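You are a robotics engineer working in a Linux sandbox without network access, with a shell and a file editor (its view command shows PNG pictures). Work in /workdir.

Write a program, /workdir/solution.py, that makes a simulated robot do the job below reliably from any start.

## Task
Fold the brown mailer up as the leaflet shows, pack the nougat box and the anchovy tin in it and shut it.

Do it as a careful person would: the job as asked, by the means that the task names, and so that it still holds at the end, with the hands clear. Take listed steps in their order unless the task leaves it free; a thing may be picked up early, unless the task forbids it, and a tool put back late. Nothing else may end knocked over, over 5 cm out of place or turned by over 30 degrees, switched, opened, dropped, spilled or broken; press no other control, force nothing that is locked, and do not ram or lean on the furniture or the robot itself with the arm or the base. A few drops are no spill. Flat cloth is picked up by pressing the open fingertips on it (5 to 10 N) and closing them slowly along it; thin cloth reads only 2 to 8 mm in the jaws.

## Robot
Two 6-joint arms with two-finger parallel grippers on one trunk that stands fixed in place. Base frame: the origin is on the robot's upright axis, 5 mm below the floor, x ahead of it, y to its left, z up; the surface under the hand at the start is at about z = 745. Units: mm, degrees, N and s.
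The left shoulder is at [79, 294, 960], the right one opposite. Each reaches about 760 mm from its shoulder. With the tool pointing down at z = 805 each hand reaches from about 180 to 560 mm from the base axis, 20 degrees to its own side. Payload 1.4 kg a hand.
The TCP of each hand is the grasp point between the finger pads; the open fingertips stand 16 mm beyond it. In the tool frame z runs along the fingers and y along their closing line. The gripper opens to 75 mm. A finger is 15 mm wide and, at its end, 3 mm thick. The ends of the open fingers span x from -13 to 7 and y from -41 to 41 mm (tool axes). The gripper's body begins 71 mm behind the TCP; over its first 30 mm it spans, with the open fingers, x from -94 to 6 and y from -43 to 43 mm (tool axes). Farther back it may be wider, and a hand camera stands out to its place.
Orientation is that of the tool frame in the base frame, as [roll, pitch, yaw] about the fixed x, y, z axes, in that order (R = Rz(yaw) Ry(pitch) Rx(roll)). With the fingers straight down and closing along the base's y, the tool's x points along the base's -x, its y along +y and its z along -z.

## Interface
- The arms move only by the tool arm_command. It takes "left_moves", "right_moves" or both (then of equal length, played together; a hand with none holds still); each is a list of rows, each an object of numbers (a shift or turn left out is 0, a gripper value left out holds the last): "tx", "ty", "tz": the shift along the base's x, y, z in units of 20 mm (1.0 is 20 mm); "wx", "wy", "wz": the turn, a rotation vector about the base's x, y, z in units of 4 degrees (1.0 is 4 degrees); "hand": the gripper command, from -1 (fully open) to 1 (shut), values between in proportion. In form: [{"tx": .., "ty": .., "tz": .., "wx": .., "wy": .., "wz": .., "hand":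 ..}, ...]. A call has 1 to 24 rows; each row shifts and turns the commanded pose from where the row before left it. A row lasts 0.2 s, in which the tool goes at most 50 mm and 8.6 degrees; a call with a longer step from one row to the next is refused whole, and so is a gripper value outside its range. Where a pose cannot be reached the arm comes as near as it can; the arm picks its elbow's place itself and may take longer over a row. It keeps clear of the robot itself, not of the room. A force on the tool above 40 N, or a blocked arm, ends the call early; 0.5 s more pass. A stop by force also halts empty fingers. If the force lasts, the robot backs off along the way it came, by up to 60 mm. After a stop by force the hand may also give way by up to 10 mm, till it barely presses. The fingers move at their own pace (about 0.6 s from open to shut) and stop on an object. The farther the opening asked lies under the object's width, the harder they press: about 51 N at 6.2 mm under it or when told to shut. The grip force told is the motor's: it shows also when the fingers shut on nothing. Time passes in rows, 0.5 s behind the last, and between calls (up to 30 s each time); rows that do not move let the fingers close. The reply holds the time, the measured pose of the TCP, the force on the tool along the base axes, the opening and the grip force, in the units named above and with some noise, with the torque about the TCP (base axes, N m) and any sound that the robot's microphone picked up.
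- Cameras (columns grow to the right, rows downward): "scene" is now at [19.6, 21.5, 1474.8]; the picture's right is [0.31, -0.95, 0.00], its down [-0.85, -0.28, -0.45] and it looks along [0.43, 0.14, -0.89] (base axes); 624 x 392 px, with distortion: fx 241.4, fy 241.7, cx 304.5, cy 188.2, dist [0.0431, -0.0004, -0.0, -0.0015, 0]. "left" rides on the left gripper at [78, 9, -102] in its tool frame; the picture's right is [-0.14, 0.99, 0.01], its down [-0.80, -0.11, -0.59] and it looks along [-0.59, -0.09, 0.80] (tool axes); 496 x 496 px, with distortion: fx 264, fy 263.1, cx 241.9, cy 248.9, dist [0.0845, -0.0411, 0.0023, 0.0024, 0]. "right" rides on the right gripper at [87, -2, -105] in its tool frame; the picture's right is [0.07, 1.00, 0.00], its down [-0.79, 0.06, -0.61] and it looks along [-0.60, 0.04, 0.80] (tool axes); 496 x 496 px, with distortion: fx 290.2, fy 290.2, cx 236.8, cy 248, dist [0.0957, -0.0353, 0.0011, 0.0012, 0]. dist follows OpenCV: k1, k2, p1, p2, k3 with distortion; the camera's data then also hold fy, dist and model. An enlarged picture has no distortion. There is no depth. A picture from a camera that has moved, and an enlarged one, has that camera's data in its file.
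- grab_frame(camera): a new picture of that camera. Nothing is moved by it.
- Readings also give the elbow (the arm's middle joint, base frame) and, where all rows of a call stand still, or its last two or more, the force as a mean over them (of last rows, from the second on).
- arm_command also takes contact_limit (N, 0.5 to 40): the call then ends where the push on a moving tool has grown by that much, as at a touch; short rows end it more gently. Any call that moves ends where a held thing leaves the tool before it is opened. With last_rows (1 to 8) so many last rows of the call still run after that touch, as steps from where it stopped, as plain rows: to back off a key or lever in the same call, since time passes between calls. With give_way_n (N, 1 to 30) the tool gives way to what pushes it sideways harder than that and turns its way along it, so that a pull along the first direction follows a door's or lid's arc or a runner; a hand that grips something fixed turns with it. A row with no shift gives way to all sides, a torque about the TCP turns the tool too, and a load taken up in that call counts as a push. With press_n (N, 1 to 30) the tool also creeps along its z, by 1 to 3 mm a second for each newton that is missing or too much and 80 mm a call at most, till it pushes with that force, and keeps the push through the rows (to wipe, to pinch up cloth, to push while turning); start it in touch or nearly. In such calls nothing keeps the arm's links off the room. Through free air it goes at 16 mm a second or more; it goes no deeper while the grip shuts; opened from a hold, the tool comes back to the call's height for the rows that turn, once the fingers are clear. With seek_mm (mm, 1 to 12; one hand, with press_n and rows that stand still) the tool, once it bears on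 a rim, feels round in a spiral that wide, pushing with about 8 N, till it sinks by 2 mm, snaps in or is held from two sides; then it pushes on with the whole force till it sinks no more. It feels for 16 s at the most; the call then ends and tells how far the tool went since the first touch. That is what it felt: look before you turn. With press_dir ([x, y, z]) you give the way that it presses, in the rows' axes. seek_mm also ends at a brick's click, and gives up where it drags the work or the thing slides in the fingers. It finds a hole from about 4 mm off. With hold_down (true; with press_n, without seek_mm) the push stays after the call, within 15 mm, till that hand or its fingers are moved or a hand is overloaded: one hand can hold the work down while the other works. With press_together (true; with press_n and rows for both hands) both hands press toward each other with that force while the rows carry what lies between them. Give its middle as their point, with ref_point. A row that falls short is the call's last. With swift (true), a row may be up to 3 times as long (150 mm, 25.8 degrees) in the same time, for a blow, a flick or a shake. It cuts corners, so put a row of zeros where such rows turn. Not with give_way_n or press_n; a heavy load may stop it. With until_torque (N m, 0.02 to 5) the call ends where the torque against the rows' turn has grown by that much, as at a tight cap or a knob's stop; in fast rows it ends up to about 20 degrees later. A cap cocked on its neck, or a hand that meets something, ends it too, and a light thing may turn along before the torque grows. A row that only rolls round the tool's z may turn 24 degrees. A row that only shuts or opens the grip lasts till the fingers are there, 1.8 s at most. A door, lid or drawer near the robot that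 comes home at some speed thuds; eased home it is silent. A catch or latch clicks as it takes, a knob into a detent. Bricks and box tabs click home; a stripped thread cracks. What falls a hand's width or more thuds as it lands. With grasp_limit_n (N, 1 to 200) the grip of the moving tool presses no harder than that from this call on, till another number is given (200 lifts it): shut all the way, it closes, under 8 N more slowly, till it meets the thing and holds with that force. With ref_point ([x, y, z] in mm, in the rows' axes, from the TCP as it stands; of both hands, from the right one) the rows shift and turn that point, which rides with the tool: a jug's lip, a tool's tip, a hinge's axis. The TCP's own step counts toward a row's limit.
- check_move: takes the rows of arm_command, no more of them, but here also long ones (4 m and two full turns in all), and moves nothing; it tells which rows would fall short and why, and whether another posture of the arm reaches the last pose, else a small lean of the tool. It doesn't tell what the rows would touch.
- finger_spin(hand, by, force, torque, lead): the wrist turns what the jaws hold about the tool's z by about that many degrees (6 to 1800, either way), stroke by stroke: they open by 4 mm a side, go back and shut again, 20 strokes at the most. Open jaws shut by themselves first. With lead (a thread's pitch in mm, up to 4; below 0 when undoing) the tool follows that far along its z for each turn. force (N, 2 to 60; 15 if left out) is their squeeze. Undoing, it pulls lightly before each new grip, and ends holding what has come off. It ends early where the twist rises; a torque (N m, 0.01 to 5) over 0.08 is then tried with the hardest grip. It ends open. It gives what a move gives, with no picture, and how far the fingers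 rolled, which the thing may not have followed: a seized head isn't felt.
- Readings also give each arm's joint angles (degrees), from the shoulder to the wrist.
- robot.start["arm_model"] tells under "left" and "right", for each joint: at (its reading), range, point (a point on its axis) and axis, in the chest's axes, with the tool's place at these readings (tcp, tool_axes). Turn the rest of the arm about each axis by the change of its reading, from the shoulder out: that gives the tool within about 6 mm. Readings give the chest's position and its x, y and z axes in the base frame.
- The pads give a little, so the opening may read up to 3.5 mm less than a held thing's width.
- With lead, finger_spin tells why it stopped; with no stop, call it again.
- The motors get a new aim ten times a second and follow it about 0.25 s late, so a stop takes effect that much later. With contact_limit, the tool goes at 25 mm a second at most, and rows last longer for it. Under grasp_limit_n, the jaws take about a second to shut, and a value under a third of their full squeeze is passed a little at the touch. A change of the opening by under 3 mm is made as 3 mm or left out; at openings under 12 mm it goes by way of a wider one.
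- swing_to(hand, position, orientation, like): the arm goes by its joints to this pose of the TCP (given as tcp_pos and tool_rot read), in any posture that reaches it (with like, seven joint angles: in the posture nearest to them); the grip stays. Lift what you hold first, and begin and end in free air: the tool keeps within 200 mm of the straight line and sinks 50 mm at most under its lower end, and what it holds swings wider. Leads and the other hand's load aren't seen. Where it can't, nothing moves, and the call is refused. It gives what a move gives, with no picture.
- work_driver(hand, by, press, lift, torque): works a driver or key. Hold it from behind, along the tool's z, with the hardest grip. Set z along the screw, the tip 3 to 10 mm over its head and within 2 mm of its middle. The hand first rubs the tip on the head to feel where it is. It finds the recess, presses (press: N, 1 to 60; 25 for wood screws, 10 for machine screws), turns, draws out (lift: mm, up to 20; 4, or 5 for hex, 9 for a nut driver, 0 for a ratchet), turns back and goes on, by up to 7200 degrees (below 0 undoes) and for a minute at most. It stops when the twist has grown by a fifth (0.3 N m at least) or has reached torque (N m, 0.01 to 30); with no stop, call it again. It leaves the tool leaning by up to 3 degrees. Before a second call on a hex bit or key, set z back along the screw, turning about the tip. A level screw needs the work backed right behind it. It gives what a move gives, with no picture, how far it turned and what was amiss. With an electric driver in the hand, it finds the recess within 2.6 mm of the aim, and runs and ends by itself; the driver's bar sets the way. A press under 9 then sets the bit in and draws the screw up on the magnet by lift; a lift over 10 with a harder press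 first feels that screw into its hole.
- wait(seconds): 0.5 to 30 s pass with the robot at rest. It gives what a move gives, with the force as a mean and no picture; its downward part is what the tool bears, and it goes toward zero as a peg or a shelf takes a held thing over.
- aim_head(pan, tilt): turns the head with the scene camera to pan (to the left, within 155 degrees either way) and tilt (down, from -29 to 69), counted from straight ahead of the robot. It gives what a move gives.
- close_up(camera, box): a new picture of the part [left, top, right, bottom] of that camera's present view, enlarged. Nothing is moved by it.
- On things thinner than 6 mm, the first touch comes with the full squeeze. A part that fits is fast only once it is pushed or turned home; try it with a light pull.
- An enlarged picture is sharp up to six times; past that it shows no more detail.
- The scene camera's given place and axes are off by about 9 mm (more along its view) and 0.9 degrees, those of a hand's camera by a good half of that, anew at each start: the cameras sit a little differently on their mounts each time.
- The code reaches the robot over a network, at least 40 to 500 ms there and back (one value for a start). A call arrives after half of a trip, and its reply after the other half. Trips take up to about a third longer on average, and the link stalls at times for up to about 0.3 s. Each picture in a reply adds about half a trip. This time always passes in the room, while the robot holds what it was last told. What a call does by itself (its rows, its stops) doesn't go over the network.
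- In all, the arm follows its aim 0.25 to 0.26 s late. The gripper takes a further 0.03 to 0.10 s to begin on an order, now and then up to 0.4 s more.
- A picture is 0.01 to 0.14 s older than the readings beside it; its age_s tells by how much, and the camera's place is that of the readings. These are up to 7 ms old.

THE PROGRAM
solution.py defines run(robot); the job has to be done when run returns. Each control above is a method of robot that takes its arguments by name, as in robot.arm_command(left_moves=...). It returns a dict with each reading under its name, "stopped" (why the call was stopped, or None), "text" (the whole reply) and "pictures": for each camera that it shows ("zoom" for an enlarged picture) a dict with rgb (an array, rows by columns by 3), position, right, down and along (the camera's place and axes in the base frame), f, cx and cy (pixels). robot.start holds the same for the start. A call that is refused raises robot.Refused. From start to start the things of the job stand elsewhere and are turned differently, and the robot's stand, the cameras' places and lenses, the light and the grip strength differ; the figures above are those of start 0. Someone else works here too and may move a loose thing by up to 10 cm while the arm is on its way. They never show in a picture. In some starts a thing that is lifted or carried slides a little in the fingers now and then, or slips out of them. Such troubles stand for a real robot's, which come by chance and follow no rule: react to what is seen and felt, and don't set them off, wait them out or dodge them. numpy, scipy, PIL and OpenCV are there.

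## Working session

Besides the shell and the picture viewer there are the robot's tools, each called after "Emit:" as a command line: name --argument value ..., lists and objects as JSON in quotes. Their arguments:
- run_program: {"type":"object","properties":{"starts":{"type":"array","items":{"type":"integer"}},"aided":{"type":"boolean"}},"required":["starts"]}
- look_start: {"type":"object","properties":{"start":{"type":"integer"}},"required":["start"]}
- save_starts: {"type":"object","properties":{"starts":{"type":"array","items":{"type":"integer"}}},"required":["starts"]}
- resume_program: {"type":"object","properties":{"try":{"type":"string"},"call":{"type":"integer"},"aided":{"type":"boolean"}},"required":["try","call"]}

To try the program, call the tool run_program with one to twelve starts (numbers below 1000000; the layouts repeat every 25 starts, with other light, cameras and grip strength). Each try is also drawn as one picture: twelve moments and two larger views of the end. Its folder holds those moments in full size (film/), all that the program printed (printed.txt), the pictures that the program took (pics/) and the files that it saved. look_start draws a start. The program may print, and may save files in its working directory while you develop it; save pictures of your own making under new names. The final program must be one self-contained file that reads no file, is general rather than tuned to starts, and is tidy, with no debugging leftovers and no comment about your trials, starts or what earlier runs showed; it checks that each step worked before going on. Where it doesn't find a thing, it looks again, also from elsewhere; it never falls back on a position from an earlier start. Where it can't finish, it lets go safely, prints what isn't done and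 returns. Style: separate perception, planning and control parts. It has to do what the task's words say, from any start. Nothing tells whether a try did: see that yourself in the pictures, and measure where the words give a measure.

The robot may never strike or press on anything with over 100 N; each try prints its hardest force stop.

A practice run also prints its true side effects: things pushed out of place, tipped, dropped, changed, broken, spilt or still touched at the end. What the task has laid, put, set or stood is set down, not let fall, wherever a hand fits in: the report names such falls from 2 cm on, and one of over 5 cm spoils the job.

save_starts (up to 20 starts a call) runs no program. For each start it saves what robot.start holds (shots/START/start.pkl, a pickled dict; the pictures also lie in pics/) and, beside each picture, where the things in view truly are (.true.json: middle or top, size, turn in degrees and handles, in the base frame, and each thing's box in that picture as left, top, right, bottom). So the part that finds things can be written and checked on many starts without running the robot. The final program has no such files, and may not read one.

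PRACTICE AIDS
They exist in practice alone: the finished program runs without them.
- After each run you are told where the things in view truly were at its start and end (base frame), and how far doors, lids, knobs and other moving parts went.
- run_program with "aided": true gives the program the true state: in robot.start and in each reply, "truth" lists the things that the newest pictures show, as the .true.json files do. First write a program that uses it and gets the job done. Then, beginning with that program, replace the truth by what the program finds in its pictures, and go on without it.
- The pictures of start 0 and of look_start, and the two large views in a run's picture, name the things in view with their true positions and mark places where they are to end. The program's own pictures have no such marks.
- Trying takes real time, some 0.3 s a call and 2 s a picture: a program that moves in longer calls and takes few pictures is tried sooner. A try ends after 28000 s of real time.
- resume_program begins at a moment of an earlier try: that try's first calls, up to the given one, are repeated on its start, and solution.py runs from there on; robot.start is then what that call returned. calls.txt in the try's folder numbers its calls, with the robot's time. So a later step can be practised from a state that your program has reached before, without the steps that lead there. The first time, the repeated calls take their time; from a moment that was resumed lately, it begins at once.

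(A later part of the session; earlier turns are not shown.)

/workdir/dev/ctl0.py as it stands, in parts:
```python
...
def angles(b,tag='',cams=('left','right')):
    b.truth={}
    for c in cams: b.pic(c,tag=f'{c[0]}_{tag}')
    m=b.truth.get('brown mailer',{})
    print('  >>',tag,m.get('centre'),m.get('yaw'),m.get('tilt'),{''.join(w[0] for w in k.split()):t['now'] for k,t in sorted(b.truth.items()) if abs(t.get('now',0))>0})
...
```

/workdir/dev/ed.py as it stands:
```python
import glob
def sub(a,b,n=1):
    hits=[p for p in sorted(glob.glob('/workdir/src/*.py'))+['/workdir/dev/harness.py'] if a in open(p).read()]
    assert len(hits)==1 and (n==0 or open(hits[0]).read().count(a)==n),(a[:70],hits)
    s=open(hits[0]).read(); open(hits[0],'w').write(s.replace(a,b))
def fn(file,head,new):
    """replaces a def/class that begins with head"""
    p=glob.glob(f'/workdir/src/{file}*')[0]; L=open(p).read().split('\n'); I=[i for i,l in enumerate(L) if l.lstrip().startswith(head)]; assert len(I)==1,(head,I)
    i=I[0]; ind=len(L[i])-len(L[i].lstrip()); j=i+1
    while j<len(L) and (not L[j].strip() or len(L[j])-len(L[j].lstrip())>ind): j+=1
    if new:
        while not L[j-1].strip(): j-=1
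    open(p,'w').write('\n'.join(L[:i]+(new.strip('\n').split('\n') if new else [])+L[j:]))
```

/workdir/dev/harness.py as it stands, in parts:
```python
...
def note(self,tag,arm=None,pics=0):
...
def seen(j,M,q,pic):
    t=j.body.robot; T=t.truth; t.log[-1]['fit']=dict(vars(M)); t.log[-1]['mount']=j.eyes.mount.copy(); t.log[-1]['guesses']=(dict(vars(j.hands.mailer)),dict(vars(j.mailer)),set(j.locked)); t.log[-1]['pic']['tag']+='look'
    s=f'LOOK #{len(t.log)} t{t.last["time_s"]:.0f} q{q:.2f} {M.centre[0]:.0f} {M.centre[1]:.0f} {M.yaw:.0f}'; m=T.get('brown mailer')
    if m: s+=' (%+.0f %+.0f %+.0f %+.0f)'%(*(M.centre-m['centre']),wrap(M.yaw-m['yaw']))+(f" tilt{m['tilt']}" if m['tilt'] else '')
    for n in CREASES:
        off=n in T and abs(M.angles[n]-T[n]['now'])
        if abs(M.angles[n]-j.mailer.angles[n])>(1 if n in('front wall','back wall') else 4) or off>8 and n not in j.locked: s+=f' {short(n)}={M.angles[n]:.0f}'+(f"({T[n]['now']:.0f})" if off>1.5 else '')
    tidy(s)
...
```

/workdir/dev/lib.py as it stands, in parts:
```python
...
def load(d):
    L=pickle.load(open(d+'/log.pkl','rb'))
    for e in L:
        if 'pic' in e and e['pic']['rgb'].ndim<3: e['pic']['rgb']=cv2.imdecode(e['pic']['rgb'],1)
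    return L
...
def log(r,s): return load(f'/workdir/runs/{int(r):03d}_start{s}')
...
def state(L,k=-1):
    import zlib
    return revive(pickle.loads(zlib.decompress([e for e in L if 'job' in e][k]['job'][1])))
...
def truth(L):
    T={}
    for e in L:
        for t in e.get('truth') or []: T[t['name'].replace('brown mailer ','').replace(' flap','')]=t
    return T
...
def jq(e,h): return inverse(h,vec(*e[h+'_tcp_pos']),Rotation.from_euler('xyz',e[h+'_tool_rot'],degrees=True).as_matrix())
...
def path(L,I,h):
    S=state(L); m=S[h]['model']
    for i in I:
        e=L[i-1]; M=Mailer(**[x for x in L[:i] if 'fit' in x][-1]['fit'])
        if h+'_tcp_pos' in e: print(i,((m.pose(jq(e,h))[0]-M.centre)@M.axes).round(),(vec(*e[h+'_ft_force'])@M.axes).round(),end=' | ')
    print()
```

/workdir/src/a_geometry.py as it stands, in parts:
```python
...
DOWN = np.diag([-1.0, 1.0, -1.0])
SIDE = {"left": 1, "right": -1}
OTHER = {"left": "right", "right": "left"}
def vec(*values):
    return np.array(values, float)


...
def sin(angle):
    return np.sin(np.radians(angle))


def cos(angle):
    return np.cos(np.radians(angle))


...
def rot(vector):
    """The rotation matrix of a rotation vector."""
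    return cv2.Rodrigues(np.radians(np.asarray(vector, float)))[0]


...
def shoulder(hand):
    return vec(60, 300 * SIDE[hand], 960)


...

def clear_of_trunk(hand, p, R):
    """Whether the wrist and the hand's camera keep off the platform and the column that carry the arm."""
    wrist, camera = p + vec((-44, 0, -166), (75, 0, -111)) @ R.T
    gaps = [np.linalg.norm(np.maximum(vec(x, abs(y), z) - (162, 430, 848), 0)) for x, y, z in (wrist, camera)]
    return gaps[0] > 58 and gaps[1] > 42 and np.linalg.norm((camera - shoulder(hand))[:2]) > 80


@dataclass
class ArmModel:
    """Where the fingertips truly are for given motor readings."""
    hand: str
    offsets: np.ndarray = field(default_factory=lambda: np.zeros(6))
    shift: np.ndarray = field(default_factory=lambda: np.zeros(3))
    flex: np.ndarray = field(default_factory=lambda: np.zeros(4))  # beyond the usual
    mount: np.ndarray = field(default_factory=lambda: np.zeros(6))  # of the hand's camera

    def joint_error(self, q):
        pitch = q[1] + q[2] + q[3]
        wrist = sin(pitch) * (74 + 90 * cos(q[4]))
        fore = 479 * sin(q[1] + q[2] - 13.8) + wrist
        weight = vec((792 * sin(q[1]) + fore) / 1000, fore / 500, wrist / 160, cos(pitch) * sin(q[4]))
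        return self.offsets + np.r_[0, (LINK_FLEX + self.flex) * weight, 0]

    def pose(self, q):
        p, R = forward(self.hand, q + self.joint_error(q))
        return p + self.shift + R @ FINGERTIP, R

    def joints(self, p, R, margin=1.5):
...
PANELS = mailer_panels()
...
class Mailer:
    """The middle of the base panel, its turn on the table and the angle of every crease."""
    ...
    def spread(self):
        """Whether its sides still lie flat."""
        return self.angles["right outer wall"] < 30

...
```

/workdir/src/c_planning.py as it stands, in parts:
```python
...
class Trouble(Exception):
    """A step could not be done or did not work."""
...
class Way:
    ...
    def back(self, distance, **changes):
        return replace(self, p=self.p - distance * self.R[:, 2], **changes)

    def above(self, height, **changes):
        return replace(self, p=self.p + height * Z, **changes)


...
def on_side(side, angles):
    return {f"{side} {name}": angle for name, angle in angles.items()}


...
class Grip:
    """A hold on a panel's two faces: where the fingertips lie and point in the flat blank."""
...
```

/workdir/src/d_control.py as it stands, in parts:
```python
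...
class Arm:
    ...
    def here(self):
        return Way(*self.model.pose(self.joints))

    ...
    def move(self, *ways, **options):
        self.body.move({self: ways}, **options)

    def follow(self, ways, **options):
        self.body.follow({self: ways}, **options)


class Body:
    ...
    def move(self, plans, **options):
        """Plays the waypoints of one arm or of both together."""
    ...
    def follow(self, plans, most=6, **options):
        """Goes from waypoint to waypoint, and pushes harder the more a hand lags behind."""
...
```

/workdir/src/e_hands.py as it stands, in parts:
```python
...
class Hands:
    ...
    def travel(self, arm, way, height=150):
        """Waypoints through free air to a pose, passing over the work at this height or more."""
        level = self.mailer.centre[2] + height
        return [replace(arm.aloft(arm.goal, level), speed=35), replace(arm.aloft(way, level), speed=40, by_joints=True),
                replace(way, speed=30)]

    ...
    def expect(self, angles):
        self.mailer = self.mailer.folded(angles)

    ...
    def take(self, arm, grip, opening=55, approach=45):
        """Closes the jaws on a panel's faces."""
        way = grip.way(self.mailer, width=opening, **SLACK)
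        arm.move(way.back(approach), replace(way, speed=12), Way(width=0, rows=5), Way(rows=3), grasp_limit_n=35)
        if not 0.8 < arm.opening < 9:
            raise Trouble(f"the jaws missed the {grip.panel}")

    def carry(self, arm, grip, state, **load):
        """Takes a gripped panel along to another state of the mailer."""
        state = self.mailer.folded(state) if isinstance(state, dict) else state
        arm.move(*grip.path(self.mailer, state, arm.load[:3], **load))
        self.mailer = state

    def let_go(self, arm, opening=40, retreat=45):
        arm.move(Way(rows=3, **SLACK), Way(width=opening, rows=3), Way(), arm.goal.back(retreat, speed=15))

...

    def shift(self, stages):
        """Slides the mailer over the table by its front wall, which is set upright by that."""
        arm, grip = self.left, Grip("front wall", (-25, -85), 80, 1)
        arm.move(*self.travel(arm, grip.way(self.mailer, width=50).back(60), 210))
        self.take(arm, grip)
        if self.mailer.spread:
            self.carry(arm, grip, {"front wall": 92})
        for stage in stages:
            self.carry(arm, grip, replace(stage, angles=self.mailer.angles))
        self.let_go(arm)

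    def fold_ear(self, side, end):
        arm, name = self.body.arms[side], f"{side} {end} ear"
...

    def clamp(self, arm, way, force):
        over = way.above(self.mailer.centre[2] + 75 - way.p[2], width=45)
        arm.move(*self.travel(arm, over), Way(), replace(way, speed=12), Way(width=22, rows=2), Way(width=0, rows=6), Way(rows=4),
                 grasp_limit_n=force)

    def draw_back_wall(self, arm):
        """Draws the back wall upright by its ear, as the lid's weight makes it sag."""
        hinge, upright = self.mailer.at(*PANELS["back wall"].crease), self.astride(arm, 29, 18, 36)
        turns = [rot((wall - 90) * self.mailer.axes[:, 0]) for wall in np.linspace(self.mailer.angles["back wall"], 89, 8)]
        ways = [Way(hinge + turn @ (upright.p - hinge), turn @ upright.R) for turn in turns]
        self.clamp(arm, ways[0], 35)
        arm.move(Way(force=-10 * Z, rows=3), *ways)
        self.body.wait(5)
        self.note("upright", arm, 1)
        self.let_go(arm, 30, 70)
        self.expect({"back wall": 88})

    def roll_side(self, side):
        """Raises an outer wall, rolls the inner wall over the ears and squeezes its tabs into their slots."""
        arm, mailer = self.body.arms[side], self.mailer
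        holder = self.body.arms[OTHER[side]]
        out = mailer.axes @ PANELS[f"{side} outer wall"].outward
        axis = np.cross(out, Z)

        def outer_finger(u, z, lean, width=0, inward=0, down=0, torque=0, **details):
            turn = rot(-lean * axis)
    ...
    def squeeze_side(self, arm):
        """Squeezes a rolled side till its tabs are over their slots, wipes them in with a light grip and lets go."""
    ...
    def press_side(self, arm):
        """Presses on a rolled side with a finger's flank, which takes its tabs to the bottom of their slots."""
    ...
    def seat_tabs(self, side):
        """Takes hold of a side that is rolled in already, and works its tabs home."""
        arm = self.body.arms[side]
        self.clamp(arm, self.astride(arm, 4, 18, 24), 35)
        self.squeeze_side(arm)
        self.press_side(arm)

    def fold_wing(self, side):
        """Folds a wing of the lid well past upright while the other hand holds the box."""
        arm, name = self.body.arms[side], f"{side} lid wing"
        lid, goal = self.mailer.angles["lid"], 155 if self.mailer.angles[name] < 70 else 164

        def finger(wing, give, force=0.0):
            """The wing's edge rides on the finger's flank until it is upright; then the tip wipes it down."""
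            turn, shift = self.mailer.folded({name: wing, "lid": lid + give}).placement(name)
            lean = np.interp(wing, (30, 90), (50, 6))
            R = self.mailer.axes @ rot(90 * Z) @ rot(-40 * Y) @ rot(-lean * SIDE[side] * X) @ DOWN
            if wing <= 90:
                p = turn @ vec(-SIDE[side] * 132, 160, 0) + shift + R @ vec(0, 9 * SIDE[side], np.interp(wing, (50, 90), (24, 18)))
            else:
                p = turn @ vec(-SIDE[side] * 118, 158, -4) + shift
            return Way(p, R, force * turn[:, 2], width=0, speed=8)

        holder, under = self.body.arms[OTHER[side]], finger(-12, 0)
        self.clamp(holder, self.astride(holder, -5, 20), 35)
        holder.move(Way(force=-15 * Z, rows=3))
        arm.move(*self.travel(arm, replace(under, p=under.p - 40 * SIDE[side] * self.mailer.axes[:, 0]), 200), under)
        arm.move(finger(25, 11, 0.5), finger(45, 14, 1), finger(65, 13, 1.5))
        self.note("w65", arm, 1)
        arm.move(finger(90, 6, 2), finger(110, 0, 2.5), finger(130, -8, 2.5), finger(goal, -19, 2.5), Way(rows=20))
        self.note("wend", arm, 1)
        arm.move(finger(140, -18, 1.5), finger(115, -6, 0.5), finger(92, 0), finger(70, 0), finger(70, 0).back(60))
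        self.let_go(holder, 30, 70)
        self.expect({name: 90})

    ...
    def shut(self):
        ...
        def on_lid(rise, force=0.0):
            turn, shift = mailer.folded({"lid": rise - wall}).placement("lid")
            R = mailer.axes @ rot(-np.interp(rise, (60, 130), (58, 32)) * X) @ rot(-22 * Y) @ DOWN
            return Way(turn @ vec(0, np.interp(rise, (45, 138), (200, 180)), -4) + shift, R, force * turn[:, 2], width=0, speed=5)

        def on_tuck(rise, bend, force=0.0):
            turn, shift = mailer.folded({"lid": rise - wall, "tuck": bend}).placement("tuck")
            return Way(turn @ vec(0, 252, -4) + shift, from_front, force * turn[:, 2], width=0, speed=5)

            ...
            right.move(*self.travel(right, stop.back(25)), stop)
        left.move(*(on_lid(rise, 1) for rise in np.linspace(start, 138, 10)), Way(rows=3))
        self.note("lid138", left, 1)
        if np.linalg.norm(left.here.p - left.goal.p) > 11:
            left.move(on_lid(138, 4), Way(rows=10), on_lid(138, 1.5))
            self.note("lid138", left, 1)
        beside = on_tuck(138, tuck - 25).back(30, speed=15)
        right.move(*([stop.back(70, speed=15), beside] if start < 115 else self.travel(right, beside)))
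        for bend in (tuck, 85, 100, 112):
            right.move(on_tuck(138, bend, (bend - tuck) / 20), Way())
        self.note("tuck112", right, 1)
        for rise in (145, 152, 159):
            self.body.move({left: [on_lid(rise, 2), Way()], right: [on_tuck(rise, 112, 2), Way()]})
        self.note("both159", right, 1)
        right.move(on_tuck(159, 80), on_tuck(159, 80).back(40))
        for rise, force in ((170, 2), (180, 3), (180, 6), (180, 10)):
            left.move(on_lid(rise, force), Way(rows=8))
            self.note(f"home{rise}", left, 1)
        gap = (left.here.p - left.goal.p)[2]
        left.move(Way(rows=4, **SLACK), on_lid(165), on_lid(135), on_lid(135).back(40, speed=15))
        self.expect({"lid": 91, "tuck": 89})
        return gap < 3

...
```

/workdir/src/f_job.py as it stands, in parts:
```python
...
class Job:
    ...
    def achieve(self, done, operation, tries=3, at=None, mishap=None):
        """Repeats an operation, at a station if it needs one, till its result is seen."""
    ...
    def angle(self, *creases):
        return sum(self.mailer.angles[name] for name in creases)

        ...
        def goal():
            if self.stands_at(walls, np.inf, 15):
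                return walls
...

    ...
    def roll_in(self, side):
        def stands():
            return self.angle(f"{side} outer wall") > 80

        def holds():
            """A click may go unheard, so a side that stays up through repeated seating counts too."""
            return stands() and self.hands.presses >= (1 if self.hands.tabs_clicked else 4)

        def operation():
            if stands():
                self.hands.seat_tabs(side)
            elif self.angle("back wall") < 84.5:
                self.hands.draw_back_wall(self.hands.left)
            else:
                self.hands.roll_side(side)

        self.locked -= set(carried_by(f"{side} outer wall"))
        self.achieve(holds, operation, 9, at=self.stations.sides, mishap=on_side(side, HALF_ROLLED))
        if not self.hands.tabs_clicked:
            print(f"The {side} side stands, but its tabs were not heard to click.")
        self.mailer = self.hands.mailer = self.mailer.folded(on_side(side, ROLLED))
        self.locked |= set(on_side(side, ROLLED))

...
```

View /workdir/dev/m.png

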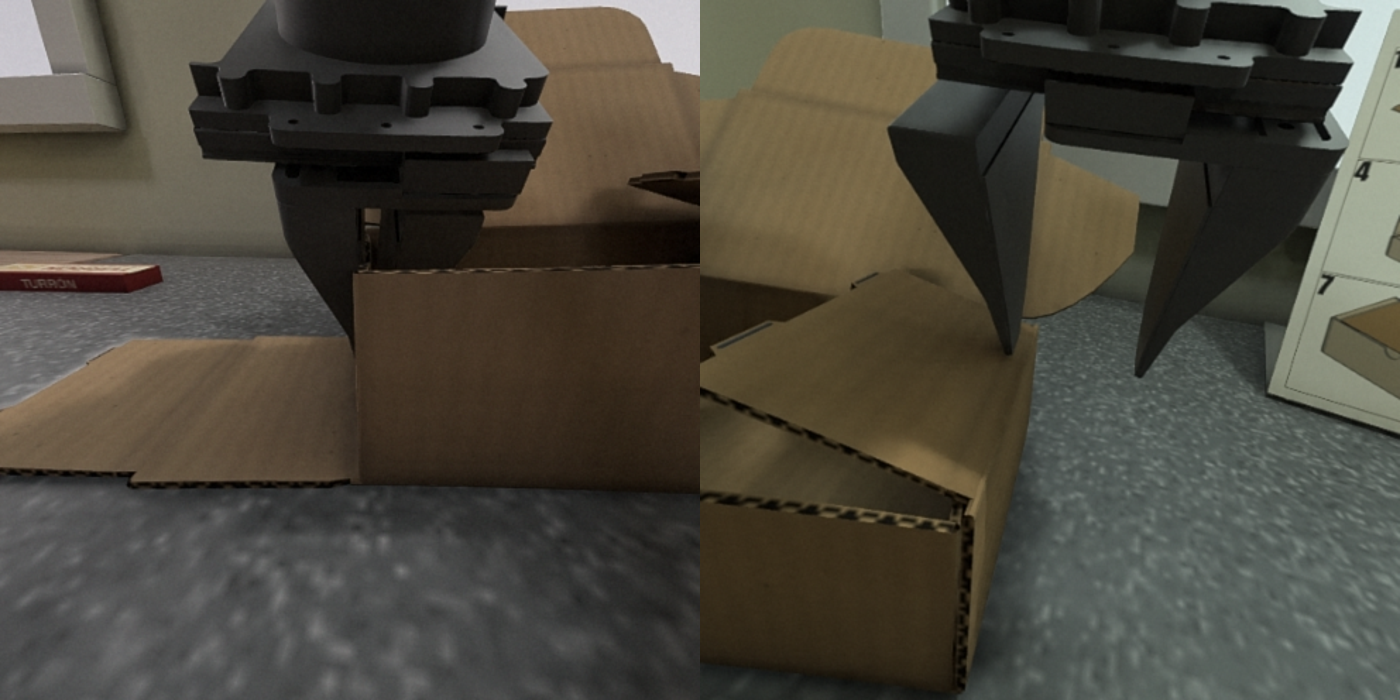

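```bash
cd /workdir; cat > dev/tip.py <<'E'
import sys; sys.path.insert(0,'/workdir/dev')
from lib import *
for d in sorted(sum((glob.glob(f'/workdir/runs/{r}*') for r in sys.argv[1:]),[])):
    L=pickle.load(open(d+'/log.pkl','rb')); S=state(L); seen=set()
    for i,e in enumerate(L):
        if 'pic' in e and e['pic']['tag'].endswith('_over') and e['step'] not in seen:
            seen.add(e['step']); h='right' if e['step']==6 else 'left'; F=[x for x in L[:i] if 'fit' in x]
            if not F: continue
            M=Mailer(**F[-1]['fit']); c0=truth(F[-1:])['brown mailer']['centre']; c1=truth(L[:i+1])['brown mailer']['centre']; s=''
            j=max(k for k in range(i) if 'pic' in L[k])
            for x in L[j+3:i]:
                p,R=S[h]['model'].pose(jq(x,h)); t=(p-SIDE[h]*R[:,1]*x[h+'_grip_width']/2-M.centre)@M.axes; s+=f' {abs(t[0]):.0f},{t[2]:.0f}'
            print(d[14:17],d[23:],h[0],f'box{-SIDE[h]*(c1[1]-c0[1]):+.0f}',s)
E
python3 dev/tip.py 075 079 083
```

```text
075 1103 r box+4  90,76 87,82 82,89 74,90 66,84 61,75 59,58 58,52 53,48
075 1103 l box+2  91,70 87,81 82,87 75,84 69,78 65,71 58,64 52,56 52,51
075 1206 r box+5  90,74 87,82 81,88 74,86 67,80 63,72 60,61 56,54 53,50
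075 2000 r box+4  92,71 89,73 81,89 73,90 67,82 63,74 61,66 59,60 53,49
075 2000 l box+8  87,76 85,81 80,89 73,90 65,84 62,75 57,57 54,53 52,46
075 2102 r box+5  89,73 86,80 81,87 77,86 69,80 64,73 61,66 55,58 50,49
075 2102 l box+5  90,75 86,81 83,86 74,86 67,80 63,73 60,62 53,55 52,50
075 2204 r box+2  92,73 87,82 82,89 77,87 69,80 64,71 60,64 55,56 52,51
075 2204 l box+3  92,71 90,73 82,88 76,83 70,78 62,73 55,64 53,55 52,49
075 2305 r box+14  89,73 84,83 81,87 78,82 77,73 74,72 57,68 36,58 38,50
075 2305 l box+4  91,71 90,78 83,89 75,87 67,79 63,72 60,63 56,55 52,50
075 2408 r box+2  93,69 91,71 79,94 73,89 64,81 62,70 60,60 60,55 53,46
075 2408 l box+5  89,69 88,77 83,85 72,86 65,79 61,72 58,62 53,54 53,49
075 2509 r box+8  87,76 84,81 80,88 73,87 66,83 60,75 56,60 59,55 53,46
075 2509 l box+1  92,70 90,73 80,90 77,84 70,78 66,71 56,62 52,53 53,49
079 1206 r box+4  90,75 87,83 81,89 75,86 68,80 64,72 61,61 55,54 53,50
079 1206 l box+2  91,69 88,78 82,86 76,84 69,78 64,71 57,63 53,54 52,49
079 2000 r box+6  89,70 88,72 87,75 69,91 63,85 58,76 60,60 59,55 55,48
079 2000 l box+8  89,74 85,82 81,87 76,90 66,84 61,75 57,58 53,52 51,46
079 2102 r box+5  89,74 84,82 80,87 75,82 68,76 63,70 58,64 54,55 51,51
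079 2102 l box+4  88,74 86,80 81,88 74,87 67,81 63,73 56,63 54,54 52,49
079 2305 r box+11  90,74 85,80 82,87 80,83 78,75 71,73 52,70 45,59 45,52
079 2305 l box+7  89,70 87,79 82,88 73,86 66,80 61,71 57,63 53,54 52,50
079 77 r box+6  88,74 85,79 81,87 74,84 68,78 63,71 60,63 55,56 53,52
079 77 l box+4  90,72 89,74 83,88 75,87 67,81 62,72 58,63 54,55 53,49
079 84 r box+6  88,74 84,81 80,87 73,86 66,80 61,72 56,60 55,53 52,47
079 84 l box+4  91,70 90,72 82,86 74,84 68,78 64,71 57,63 54,56 52,51
079 92 r box+7  88,75 85,80 81,88 72,86 65,81 60,74 58,63 56,56 53,51
079 92 l box+5  90,70 88,76 83,86 73,89 66,82 60,74 58,62 56,54 53,48
079 99 r box+3  92,74 86,83 82,90 76,86 68,80 64,72 60,63 54,55 51,50
079 99 l box+4  90,71 89,74 83,88 75,86 68,78 64,72 58,64 53,54 50,49
083 4204 r box+5  90,74 86,82 82,88 75,88 66,82 61,75 58,65 55,53 54,49
083 4204 l box+6  89,73 86,82 82,88 74,86 67,80 62,72 60,62 55,56 52,51
083 4713 r box+4  90,73 86,82 82,87 74,86 67,80 62,72 59,62 54,55 51,51
083 4713 l box+7  90,78 87,82 83,89 78,89 69,84 62,76 57,63 57,53 53,48
083 4919 r box+7  89,75 87,80 82,87 77,90 67,84 62,76 60,65 59,62 54,46
083 5022 r box+11  87,72 83,80 80,88 74,87 65,82 60,74 58,66 57,65 57,65
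```

```bash
cd /workdir; python3 - <<'E'
exec(open('/workdir/dev/ed.py').read())
fn('a','def clear_of_trunk','''
def clear_of_trunk(hand, p, R):
    """Whether the hand's camera, the wrist and the gripper keep off the platform and the column that carry the arm."""
    balls = vec((75, 0, -111, 42), (-44, 0, -166, 58), (-65, -35, -70, 35), (-65, 35, -70, 35), (0, -35, -40, 31), (0, 35, -40, 31))
    middles = p + balls[:, :3] @ R.T
    gaps = np.linalg.norm(np.maximum(middles * (1, SIDE[hand], 1) - (162, 430, 848), 0), axis=1)
    return np.all(gaps > balls[:, 3]) and np.linalg.norm((middles[0] - shoulder(hand))[:2]) > 80
''')
sub('''        """Whether its sides still lie flat."""
        return self.angles["right outer wall"] < 30''','''        """Whether its sides are still to be rolled in."""
        return self.angles["right outer wall"] < 80''')
fn('e','def shift','''
    def shift(self, stages):
        """Slides the mailer over the table by its front wall. That sets the wall: for the ears, or for the sides to pass it."""
        arm, grip = self.left, Grip("front wall", (-25, -85), 80, 1)
        arm.move(*self.travel(arm, grip.way(self.mailer, width=50).back(60), 210))
        self.take(arm, grip)
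        if self.mailer.spread:
            self.carry(arm, grip, {"front wall": 92 if self.mailer.angles["right front ear"] < 45 else 87})
        for stage in stages:
            self.carry(arm, grip, replace(stage, angles=self.mailer.angles))
        self.let_go(arm)
''')
fn('e','def clamp','''
    def clamp(self, arm, way, press=0):
        """Comes down astride a side and shuts the jaws on it."""
        over = way.above(self.mailer.centre[2] + 75 - way.p[2], width=45)
        arm.move(*self.travel(arm, over), Way(), way.above(8, speed=12), Way(width=18, rows=3), replace(way, speed=4),
                 Way(force=-press * Z, rows=4), Way(width=0, rows=5), Way(rows=4), grasp_limit_n=35)

    def hold_side(self, arm):
        """Holds the box by a side. The fingertips stand on the base, so that no load on the ears makes the walls lean."""
        self.clamp(arm, self.astride(arm, 13, 4), 14)
        self.note("clamped", arm, 1)
''')
sub('self.clamp(arm, ways[0], 35)','self.clamp(arm, ways[0])')
sub('self.clamp(arm, self.astride(arm, 4, 18, 24), 35)','self.clamp(arm, self.astride(arm, 4, 18, 24))')
sub('self.clamp(holder, self.astride(holder, -5, 20), 35)','self.clamp(holder, self.astride(holder, -5, 20))')
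fn('e','def roll_side','''
    def raise_side(self, side):
        """One hand lifts the box, so that the other gets a finger under the flat side and can fold it up."""
        arm, holder, roll = self.body.arms[side], self.body.arms[OTHER[side]], Roll(self.mailer, side)
        self.hold_side(holder)
        held = holder.goal
        self.body.move({holder: [Way(rows=3, **SLACK), held.above(36, speed=5)], arm: self.travel(arm, roll.beneath(155, 4), 120)})
        self.note("lifted", arm, 1)
        arm.move(roll.beneath(105, 6))
        holder.move(replace(held, speed=5), Way(force=-14 * Z, rows=4))
        self.note("under", arm, 2)
        arm.move(roll.beneath(102, 15, 0.5), roll.beneath(93, 40, 1), roll.beneath(82, 65, 1.5), roll.beneath(74, 86, 1.5), Way(rows=15),
                 roll.beneath(74, 50), roll.beneath(130, 18))
        self.note("raised", arm, 2)
        self.let_go(holder, 30, 85)
        self.expect({f"{side} outer wall": 48})

    def roll_side(self, side):
        """Stands an outer wall up, rolls the inner wall over the ears and works its tabs into their slots."""
        arm, holder, roll = self.body.arms[side], self.body.arms[OTHER[side]], Roll(self.mailer, side)
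        self.hold_side(holder)
        self.body.clicks = self.presses = 0
        arm.move(*self.travel(arm, roll.beneath(130, 18)), roll.beneath(48, 35), roll.beneath(48, 65, 0.5), roll.beneath(48, 82, 1.5))
        self.note("outer", arm, 2)
        arm.follow([roll.astride(104, 47, 58, width, 1) for width in (15, 25, 35, 45, 54)], grasp_limit_n=40)
        arm.follow([roll.astride(103, 48, lean, min(54, 46 + lean / 3), 0, 2 * cos(lean), 0.04) for lean in (48, 38, 28, 18, 8, 0)])
        self.note("over", arm, 1)
        arm.follow([roll.astride(98, z, 0, 46, 0.5, 3, 0.04) for z in (42, 35, 28, 21, 18)])
        self.note("down", arm, 1)
        if arm.here.p[2] - arm.goal.p[2] > 25:
            raise Trouble(f"the {side} inner wall does not go down")
        arm.follow([roll.astride(96, 17, 0, width, 1) for width in (38, 30, 22, 15)], grasp_limit_n=46)
        self.note("shut", arm, 1)
        self.squeeze_side(arm)
        self.let_go(holder, 30, 85)
        self.press_side(arm)
        self.expect(on_side(side, ROLLED))
''')
sub('''@dataclass
class Span:''','''@dataclass
class Roll:
    """Poses of the hand that rolls a side in, given by where its outer fingertip is."""
    mailer: Mailer
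    side: str

    def astride(self, distance, height, lean, width=0, inward=0, down=0, torque=0, speed=5):
        out = self.mailer.axes @ PANELS[f"{self.side} outer wall"].outward
        axis = np.cross(out, Z)
        turn = rot(-lean * axis)
        return Way(self.mailer.centre + distance * out + height * Z - turn @ out * width / 2,
                   turn @ rot((self.mailer.yaw + 90) * Z) @ rot(-22 * Y) @ DOWN, -inward * out - down * Z, torque * axis, width, speed, turn=4)

    def beneath(self, radius, angle, force=0):
        """The shut jaws under the side, at a distance from its first crease."""
        return self.astride(93.2 + radius * cos(angle), radius * sin(angle), 58, 0, force * sin(angle), -force * cos(angle), speed=8)


@dataclass
class Span:''')
sub('''                self.hands.draw_back_wall(self.hands.left)
            else:''','''                self.hands.draw_back_wall(self.hands.left)
            elif self.angle(f"{side} outer wall") < 30:
                self.hands.raise_side(side)
            elif self.angle("front wall") > 90 and self.mailer.spread:
                self.hands.shift([self.stations.sides])
            else:''')
sub('self.achieve(holds, operation, 9,','self.achieve(holds, operation, 11,')
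sub('''        for bend in (tuck, 85, 100, 112):
            right.move(on_tuck(138, bend, (bend - tuck) / 20), Way())
        self.note("tuck112", right, 1)
        for rise in (145, 152, 159):
            self.body.move({left: [on_lid(rise, 2), Way()], right: [on_tuck(rise, 112, 2), Way()]})
        self.note("both159", right, 1)
''','''        for bend in (tuck, 85, 100, 112):
            right.move(on_tuck(138, bend, (bend - tuck) / 20), Way())
        self.note("tuck112", right, 1)
        rises = (142, 147, 152, 156, 159, 159, 159, 159)
        self.body.follow({left: [on_lid(rise, 2) for rise in rises], right: [on_tuck(rise, 112, 2) for rise in rises]}, most=7 * Z)
        self.note("both159", right, 1), self.note("both159", left)
''')
sub('''((170, 2), (180, 3), (180, 6), (180, 10))''','''((170, 3), (180, 4), (180, 7), (180, 10))''')
E
grep -n "drag" src/*.py
```

```text
src/c_planning.py:137:def drag_paths(models, table, blank, goal):
src/e_hands.py:128:    def drag(self, paths, goal):
src/e_hands.py:134:        self.note(f"drag {(paths[0][0].p-self.mailer.centre)@self.mailer.axes} to {goal.centre[:2]} {goal.yaw:.0f}", self.left), self.note(f"drag {(paths[1][0].p-self.mailer.centre)@self.mailer.axes}", self.right)
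src/f_job.py:165:    def drag_toward(self, goal):
src/f_job.py:169:            paths = drag_paths(self.models, self.table, self.mailer, stage)
src/f_job.py:171:                return self.hands.drag(paths, stage)
src/f_job.py:175:        """Turns the blank, drag by drag, till its lid points to the left, where both hands reach its walls."""
src/f_job.py:183:        self.achieve(lambda: self.stands_at(walls, 15, 6), lambda: self.drag_toward(goal()), 14)
```

```bash
cd /workdir && wc -l src/*.py && cat dev/b.sh dev/final.sh && ls bak && ls | head -50
```

```text
  312 src/a_geometry.py
  513 src/b_perception.py
  304 src/c_planning.py
  174 src/d_control.py
  429 src/e_hands.py
  324 src/f_job.py
 2056 total
#!/bin/bash
# dev/b.sh 'settings' [run start step]
cd /workdir; cat src/*.py dev/harness.py > solution.py; echo "$1" >> solution.py
if [ -n "$2" ]; then python3 - $2 $3 $4 <<'P'
import sys,glob,pickle
d=f'runs/{sys.argv[1]}_start{sys.argv[2]}'; L=pickle.load(open(d+'/log.pkl','rb')); i,e=[(i,e) for i,e in enumerate(L) if e.get('job',(-1,))[0]==int(sys.argv[3])][-1]
last=int(open(d+'/calls.txt').read().strip().split('\n')[-1].split()[0])
open('solution.py','a').write(f"RESUME={e['job']!r}\n"); print('resume',d[5:],i+1+last-len(L))
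P
fi
python3 -m pyflakes solution.py 2>/dev/null | grep -v "redefinition\|multiple"; python3 -c "import solution"
#!/bin/bash
# builds the final program
cd /workdir; cat src/*.py | grep -Ev '^\s*(self\.(hands\.)?(note|trace|seen|saw)\(|angle > 125 and|find_packet\.contrast)' > solution.py
python3 dev/lint.py; python3 -c "import solution"; grep -nE 'note\(|trace\(|\.seen\(|\.saw\(|truth|open\(' solution.py; wc -l solution.py
final_071.py
final_082.py
v1
v2
v3
v4
v5
v6
v7
v8
bak
dev
pics
runs
shots
solution.py
src
start0
```

```bash
cd /workdir && cat src/f_job.py
```

```text
# ======================================================================================
# The job
# ======================================================================================

class Job:
    """Takes the steps in the leaflet's order, and looks after each operation whether it has worked."""

    def __init__(self, robot):
        self.body = Body(robot)
        self.eyes, self.hands = Eyes(self.body), Hands(self.body)
        self.mailer = self.table = self.stations = None
        self.packets = {}
        self.locked = set(CREASES)  # the creases that cannot have changed

    @property
    def models(self):
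        return [arm.model for arm in self.body.arms.values()]

    def steps(self):
        return [("find the mailer and calibrate the arms on it", self.get_bearings),
                ("make room for the work", self.make_room),
                ("lay the blank straight", self.lay_straight),
                ("raise the front wall", self.raise_front_wall),
                ("raise the back wall", self.raise_back_wall),
                ("fold in the ears", self.fold_ears),
                ("roll in the right side", lambda: self.roll_in("right")),
                ("roll in the left side", lambda: self.roll_in("left")),
                ("fold the lid's wings", self.fold_wings),
                ("fold the tuck flap", self.fold_tuck),
                ("pack the nougat box", lambda: self.pack("nougat box")),
                ("pack the anchovy tin", lambda: self.pack("anchovy tin")),
                ("shut the lid", self.shut)]

    def achieve(self, done, operation, tries=3, at=None, mishap=None):
        """Repeats an operation, at a station if it needs one, till its result is seen."""
        reason = "it did not take"
        for _ in range(tries):
            if done():
                return
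            if at:
                self.move_to(at)
            try:
                operation()
                self.hands.rest()
            except Trouble as trouble:
                reason = str(trouble)
                self.hands.trace(f"TROUBLE {str(trouble)[:90]}\n")
                self.hands.in_turn(self.hands.withdraw)
            self.look(mishap)
        if not done():
            raise Trouble(reason)

    # --- Looking

    def look(self, mishap=None):
        """Finds the mailer's state, starting from what is expected, from what was before and from a likely mishap."""
        before, expected = self.mailer, self.hands.mailer
        guesses = [expected, before] + ([before.folded(mishap)] if mishap else [])
        moved = [name for name in CREASES if abs(expected.angles[name] - before.angles[name]) > 8 and name not in self.locked]

        def find(margin):
            picture = CardPicture(self.eyes.zoom(np.vstack(before.outlines() + expected.outlines()), margin), expected, self.table)
            seen, support = track(picture, guesses, moved, self.locked)
            self.seen(seen, support, picture)
            return seen if support > 0.7 else None

        self.mailer = self.hands.mailer = find(25) or self.search(lambda _: find(110), "mailer")

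    def angle(self, *creases):
        return sum(self.mailer.angles[name] for name in creases)

    def stands_at(self, station, distance, turn):
        return np.linalg.norm(self.mailer.centre - station.centre) < distance and abs(wrap(self.mailer.yaw - station.yaw)) < turn

    def search(self, find, what):
        """Looks for something with the hands out of the way: straight ahead, and failing that with the head turned."""
        self.hands.stand_aside()
        found = find(self.eyes.whole())
        for pan, tilt in ((30, 55), (-25, 55), (5, 50)):
            if found is None:
                self.eyes.aim(pan, tilt)
                found = find(self.eyes.whole())
                self.eyes.aim()
                self.eyes.whole()
        if found is None:
            raise Trouble(f"the {what} is not to be seen")
        return found

    def spot(self, name, near):
        """The packet as a close view shows it near some place, or None."""
        inside = np.all(abs((near.foot - self.mailer.centre) @ self.mailer.axes)[:2] < (85, 50)) and not self.mailer.spread
        foot = packed_place(self.mailer, name).foot if inside else near.foot
        return find_packet(self.eyes.zoom(near.rim, 50), name, foot, (260, 260), 1.5)

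    def find_packet(self, name):
        def find(view):
            return next(filter(None, (self.spot(name, rough) for rough in packet_candidates(view, name, self.table))), None)

        self.packets[name] = self.search(find, name)

    def find_blank(self):
        def find(view):
            rough = find_blank(view)
            return rough and self.eyes.level_on(rough)

        self.mailer = self.hands.mailer = self.search(find, "mailer")

    # --- Getting ready

    def calibrate_arm(self, arm):
        """Fits an arm's model to its camera's pictures of the blank. Tells whether enough of them agree."""
        sightings = []
        for way in viewpoints(arm.hand, self.mailer):
            with suppress(Trouble):
                arm.move(replace(arm.aloft(way, self.mailer.centre[2] + 70), speed=40, by_joints=True))
            sightings.append(self.eyes.sighting(arm))
            if len(sightings) == 3:
                arm.model, _ = calibrate(arm.model, sightings, self.mailer)
        self.hands.rest(arm)
        self.hands.stand_aside()
        for _ in range(2):
            arm.model, misfits = calibrate(arm.model, sightings, self.mailer)
        self.hands.trace(f"cal {arm.hand} {misfits} {arm.model.offsets} {arm.model.shift}\n")
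        return np.sum(misfits < 3) >= 8

    def get_bearings(self):
        self.eyes.aim()
        self.hands.in_turn(lambda arm: self.body.swing(arm, vec(215, 400 * SIDE[arm.hand], 960)))
        self.find_blank()
        for arm in self.body.arms.values():
            for _ in range(3):
                blank = self.mailer
                calibrated = self.calibrate_arm(arm)
                self.look()
                if calibrated and self.stands_at(blank, 3, 1):
                    break
            else:
                raise Trouble(f"the {arm.hand} hand's pictures do not agree")
        shift = np.mean([model.shift for model in self.models], axis=0)
        for model in self.models:
            model.shift -= shift
        self.eyes.mount[:3] -= shift @ self.eyes.frame.R
        self.mailer.centre -= shift

    def make_room(self):
        """Maps the table, plans where the mailer is to stand and moves the packets out of its way."""
        halves = [vec(490, y, self.mailer.centre[2]) + rectangle(620, 620) for y in (-300, 340)]
        self.table = Table([self.eyes.zoom(half) for half in halves], self.mailer)
        for name in WARES:
            self.find_packet(name)
        self.table.clear_of(self.packets.values())
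        self.stations = Stations(self.table, self.mailer)
        self.hands.trace(f"stations {[s.centre[:2].tolist() for s in vars(self.stations).values()]}\n")
        room = workspace(self.table, self.mailer, self.stations)
        for name in WARES:
            self.achieve(lambda: self.table.lookup(room, self.packets[name].rim).min() > 5, lambda: self.park(name, room))

    def park(self, name, room):
        packet, others = self.packets[name], [other for other in self.packets.values() if other.name != name]
        for place in parking_places(self.table, room, packet, others):
            if self.choose_grasp(packet, place)[0] > min(5, self.choose_grasp(packet, packet)[0] - 3):
                return self.carry(name, place)
        raise Trouble(f"there is no place for the {name}")

    def drag_toward(self, goal):
        most = 60 / max(60, abs(wrap(goal.yaw - self.mailer.yaw)))
        for share in (1, 0.7, 0.4, 0.2):
            stage = self.mailer.toward(goal, share * most)
            paths = drag_paths(self.models, self.table, self.mailer, stage)
            if paths:
                return self.hands.drag(paths, stage)
        raise Trouble("the blank is out of reach")

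    def lay_straight(self):
        """Turns the blank, drag by drag, till its lid points to the left, where both hands reach its walls."""
        turning, walls = self.stations.turning, self.stations.walls

        def goal():
            if self.stands_at(walls, np.inf, 15):
                return walls
            return turning if self.stands_at(turning, 35, 360) else replace(turning, yaw=self.mailer.yaw)

        self.achieve(lambda: self.stands_at(walls, 15, 6), lambda: self.drag_toward(goal()), 14)

    # --- The goods

    def choose_grasp(self, start, end):
        return choose_grasp(self.models, self.table, start, end)

    def hover_over(self, name, place):
        """Brings a hand over a packet, which its camera then places exactly. Gives the grasp for it."""
        for _ in range(4):
            packet = self.packets[name]
            worth, grasp = self.choose_grasp(packet, place)
            if worth == -np.inf:
                raise Trouble(f"the {name} is out of reach")
            arm = self.body.arms[grasp.hand]
            self.hands.stand_aside(self.body.arms[OTHER[grasp.hand]])
            arm.move(*self.hands.travel(arm, grasp.way(packet, 0, width=75).above(45), 200))
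            seen = find_packet(self.eyes.from_hand(arm), name, packet.foot, (260, 260), 1.5)
            self.saw(packet, seen, grasp, worth)
            if seen is None:
                self.hands.rest()
                self.find_packet(name)
                continue
            self.packets[name] = seen
            if np.linalg.norm(seen.foot - packet.foot) < 15 and abs(wrap(seen.yaw - packet.yaw, 180)) < 8:
                return grasp
        raise Trouble(f"the {name} does not stay where it is seen")

    def carry(self, name, place):
        """Takes a packet to a place and sets it down. If the way is barred, it goes back where it was."""
        grasp = self.hover_over(name, place)
        arm, packet = self.body.arms[grasp.hand], self.packets[name]
        obstacles = np.vstack([*map(points_along, self.mailer.outlines()),
                               *(other.rim + WARES[other.name].size[2] * Z for other in self.packets.values() if other is not packet)])
        lift, *onward = (arm.aloft(way, 0) for way in grasp.route(packet, place, obstacles))
        self.hands.pick(arm, grasp.way(packet, 0), lift)
        try:
            arm.move(*onward, Way(rows=2))
        except Trouble:
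            arm.move(replace(lift, p=vec(*lift.p[:2], arm.here.p[2])))
            self.hands.put(arm, grasp.way(packet, 0))
            raise
        self.hands.note("carried", arm, 1)
        self.hands.put(arm, grasp.way(place, 1))
        self.hands.rest()
        self.hands.stand_aside()
        seen = self.spot(name, place)
        self.saw(place, seen)
        if seen is None:
            raise Trouble(f"the {name} is not where it was put")
        self.packets[name] = seen

    def pack(self, name):
        def packed():
            offset = abs((self.packets[name].foot - packed_place(self.mailer, name).foot) @ self.mailer.axes)
            return np.all(offset < (76 - WARES[name].size[0] / 2, 12, 1))

        self.achieve(packed, lambda: self.carry(name, packed_place(self.mailer, name)), 5, at=self.stations.packing)

    # --- The mailer

    def move_to(self, station):
        self.achieve(lambda: self.stands_at(station, 16, 6), lambda: self.hands.shift(self.stations.route(self.mailer, station)))

    def raise_front_wall(self):
        hands = self.hands
        self.locked -= set(carried_by("front wall"))
        self.achieve(lambda: self.angle("front wall") > 14, lambda: hands.pry_up(hands.left, "front wall", 26, 35), 4)
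        self.achieve(lambda: self.angle("front wall") > 80, hands.push_front_wall)

    def raise_back_wall(self):
        def operation():
            if not self.stands_at(self.stations.walls, 25, 9):
                hands.shift([self.stations.walls])
            elif self.angle("back wall", "lid", "tuck") < 15 and self.angle("back wall") < 35:
                hands.pry_up(hands.left, "tuck", 26)
            else:
                hands.raise_back_wall()

        hands = self.hands
        self.locked -= {name for name in carried_by("back wall") if "wing" not in name}
        self.achieve(lambda: self.angle("back wall") > 78, operation, 7)

    def fold_ears(self):
        def open_ears(side):
            return [end for end in ("front", "back") if self.angle(f"{side} {end} ear") < 72]

        for side in SIDE:
            self.achieve(lambda: not open_ears(side), lambda: self.hands.fold_ears(side, open_ears(side)), at=self.stations.sides)

    def roll_in(self, side):
        def stands():
            return self.angle(f"{side} outer wall") > 80

        def holds():
            """A click may go unheard, so a side that stays up through repeated seating counts too."""
            return stands() and self.hands.presses >= (1 if self.hands.tabs_clicked else 4)

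        def operation():
            if stands():
                self.hands.seat_tabs(side)
            elif self.angle("back wall") < 84.5:
                self.hands.draw_back_wall(self.hands.left)
            elif self.angle(f"{side} outer wall") < 30:
                self.hands.raise_side(side)
            elif self.angle("front wall") > 90 and self.mailer.spread:
                self.hands.shift([self.stations.sides])
            else:
                self.hands.roll_side(side)

        self.locked -= set(carried_by(f"{side} outer wall"))
        self.achieve(holds, operation, 11, at=self.stations.sides, mishap=on_side(side, HALF_ROLLED))
        if not self.hands.tabs_clicked:
            print(f"The {side} side stands, but its tabs were not heard to click.")
        self.mailer = self.hands.mailer = self.mailer.folded(on_side(side, ROLLED))
        self.locked |= set(on_side(side, ROLLED))

    def fold_wings(self):
        for side in SIDE:
            self.locked.remove(f"{side} lid wing")
            self.achieve(lambda: self.angle(f"{side} lid wing") > 86.5, lambda: self.hands.fold_wing(side), at=self.stations.sides)

    def fold_tuck(self):
        self.achieve(lambda: self.angle("tuck") > 55, self.hands.fold_tuck, at=self.stations.packing)

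    def shut(self):
        felt_home = [False]
        self.achieve(lambda: felt_home[-1] and self.angle("back wall", "lid") > 171, lambda: felt_home.append(self.hands.shut()),
                     mishap=AJAR)


def run(robot):
    job = Job(robot)
    steps = job.steps()
    for index, (_, step) in enumerate(steps):
        try:
            step()
        except Trouble as trouble:
            job.hands.in_turn(job.hands.withdraw)
            print(f"Stopped: {trouble}. Not done: {'; '.join(name for name, _ in steps[index:])}.")
            return
    print("The mailer is folded, packed and shut.")
```

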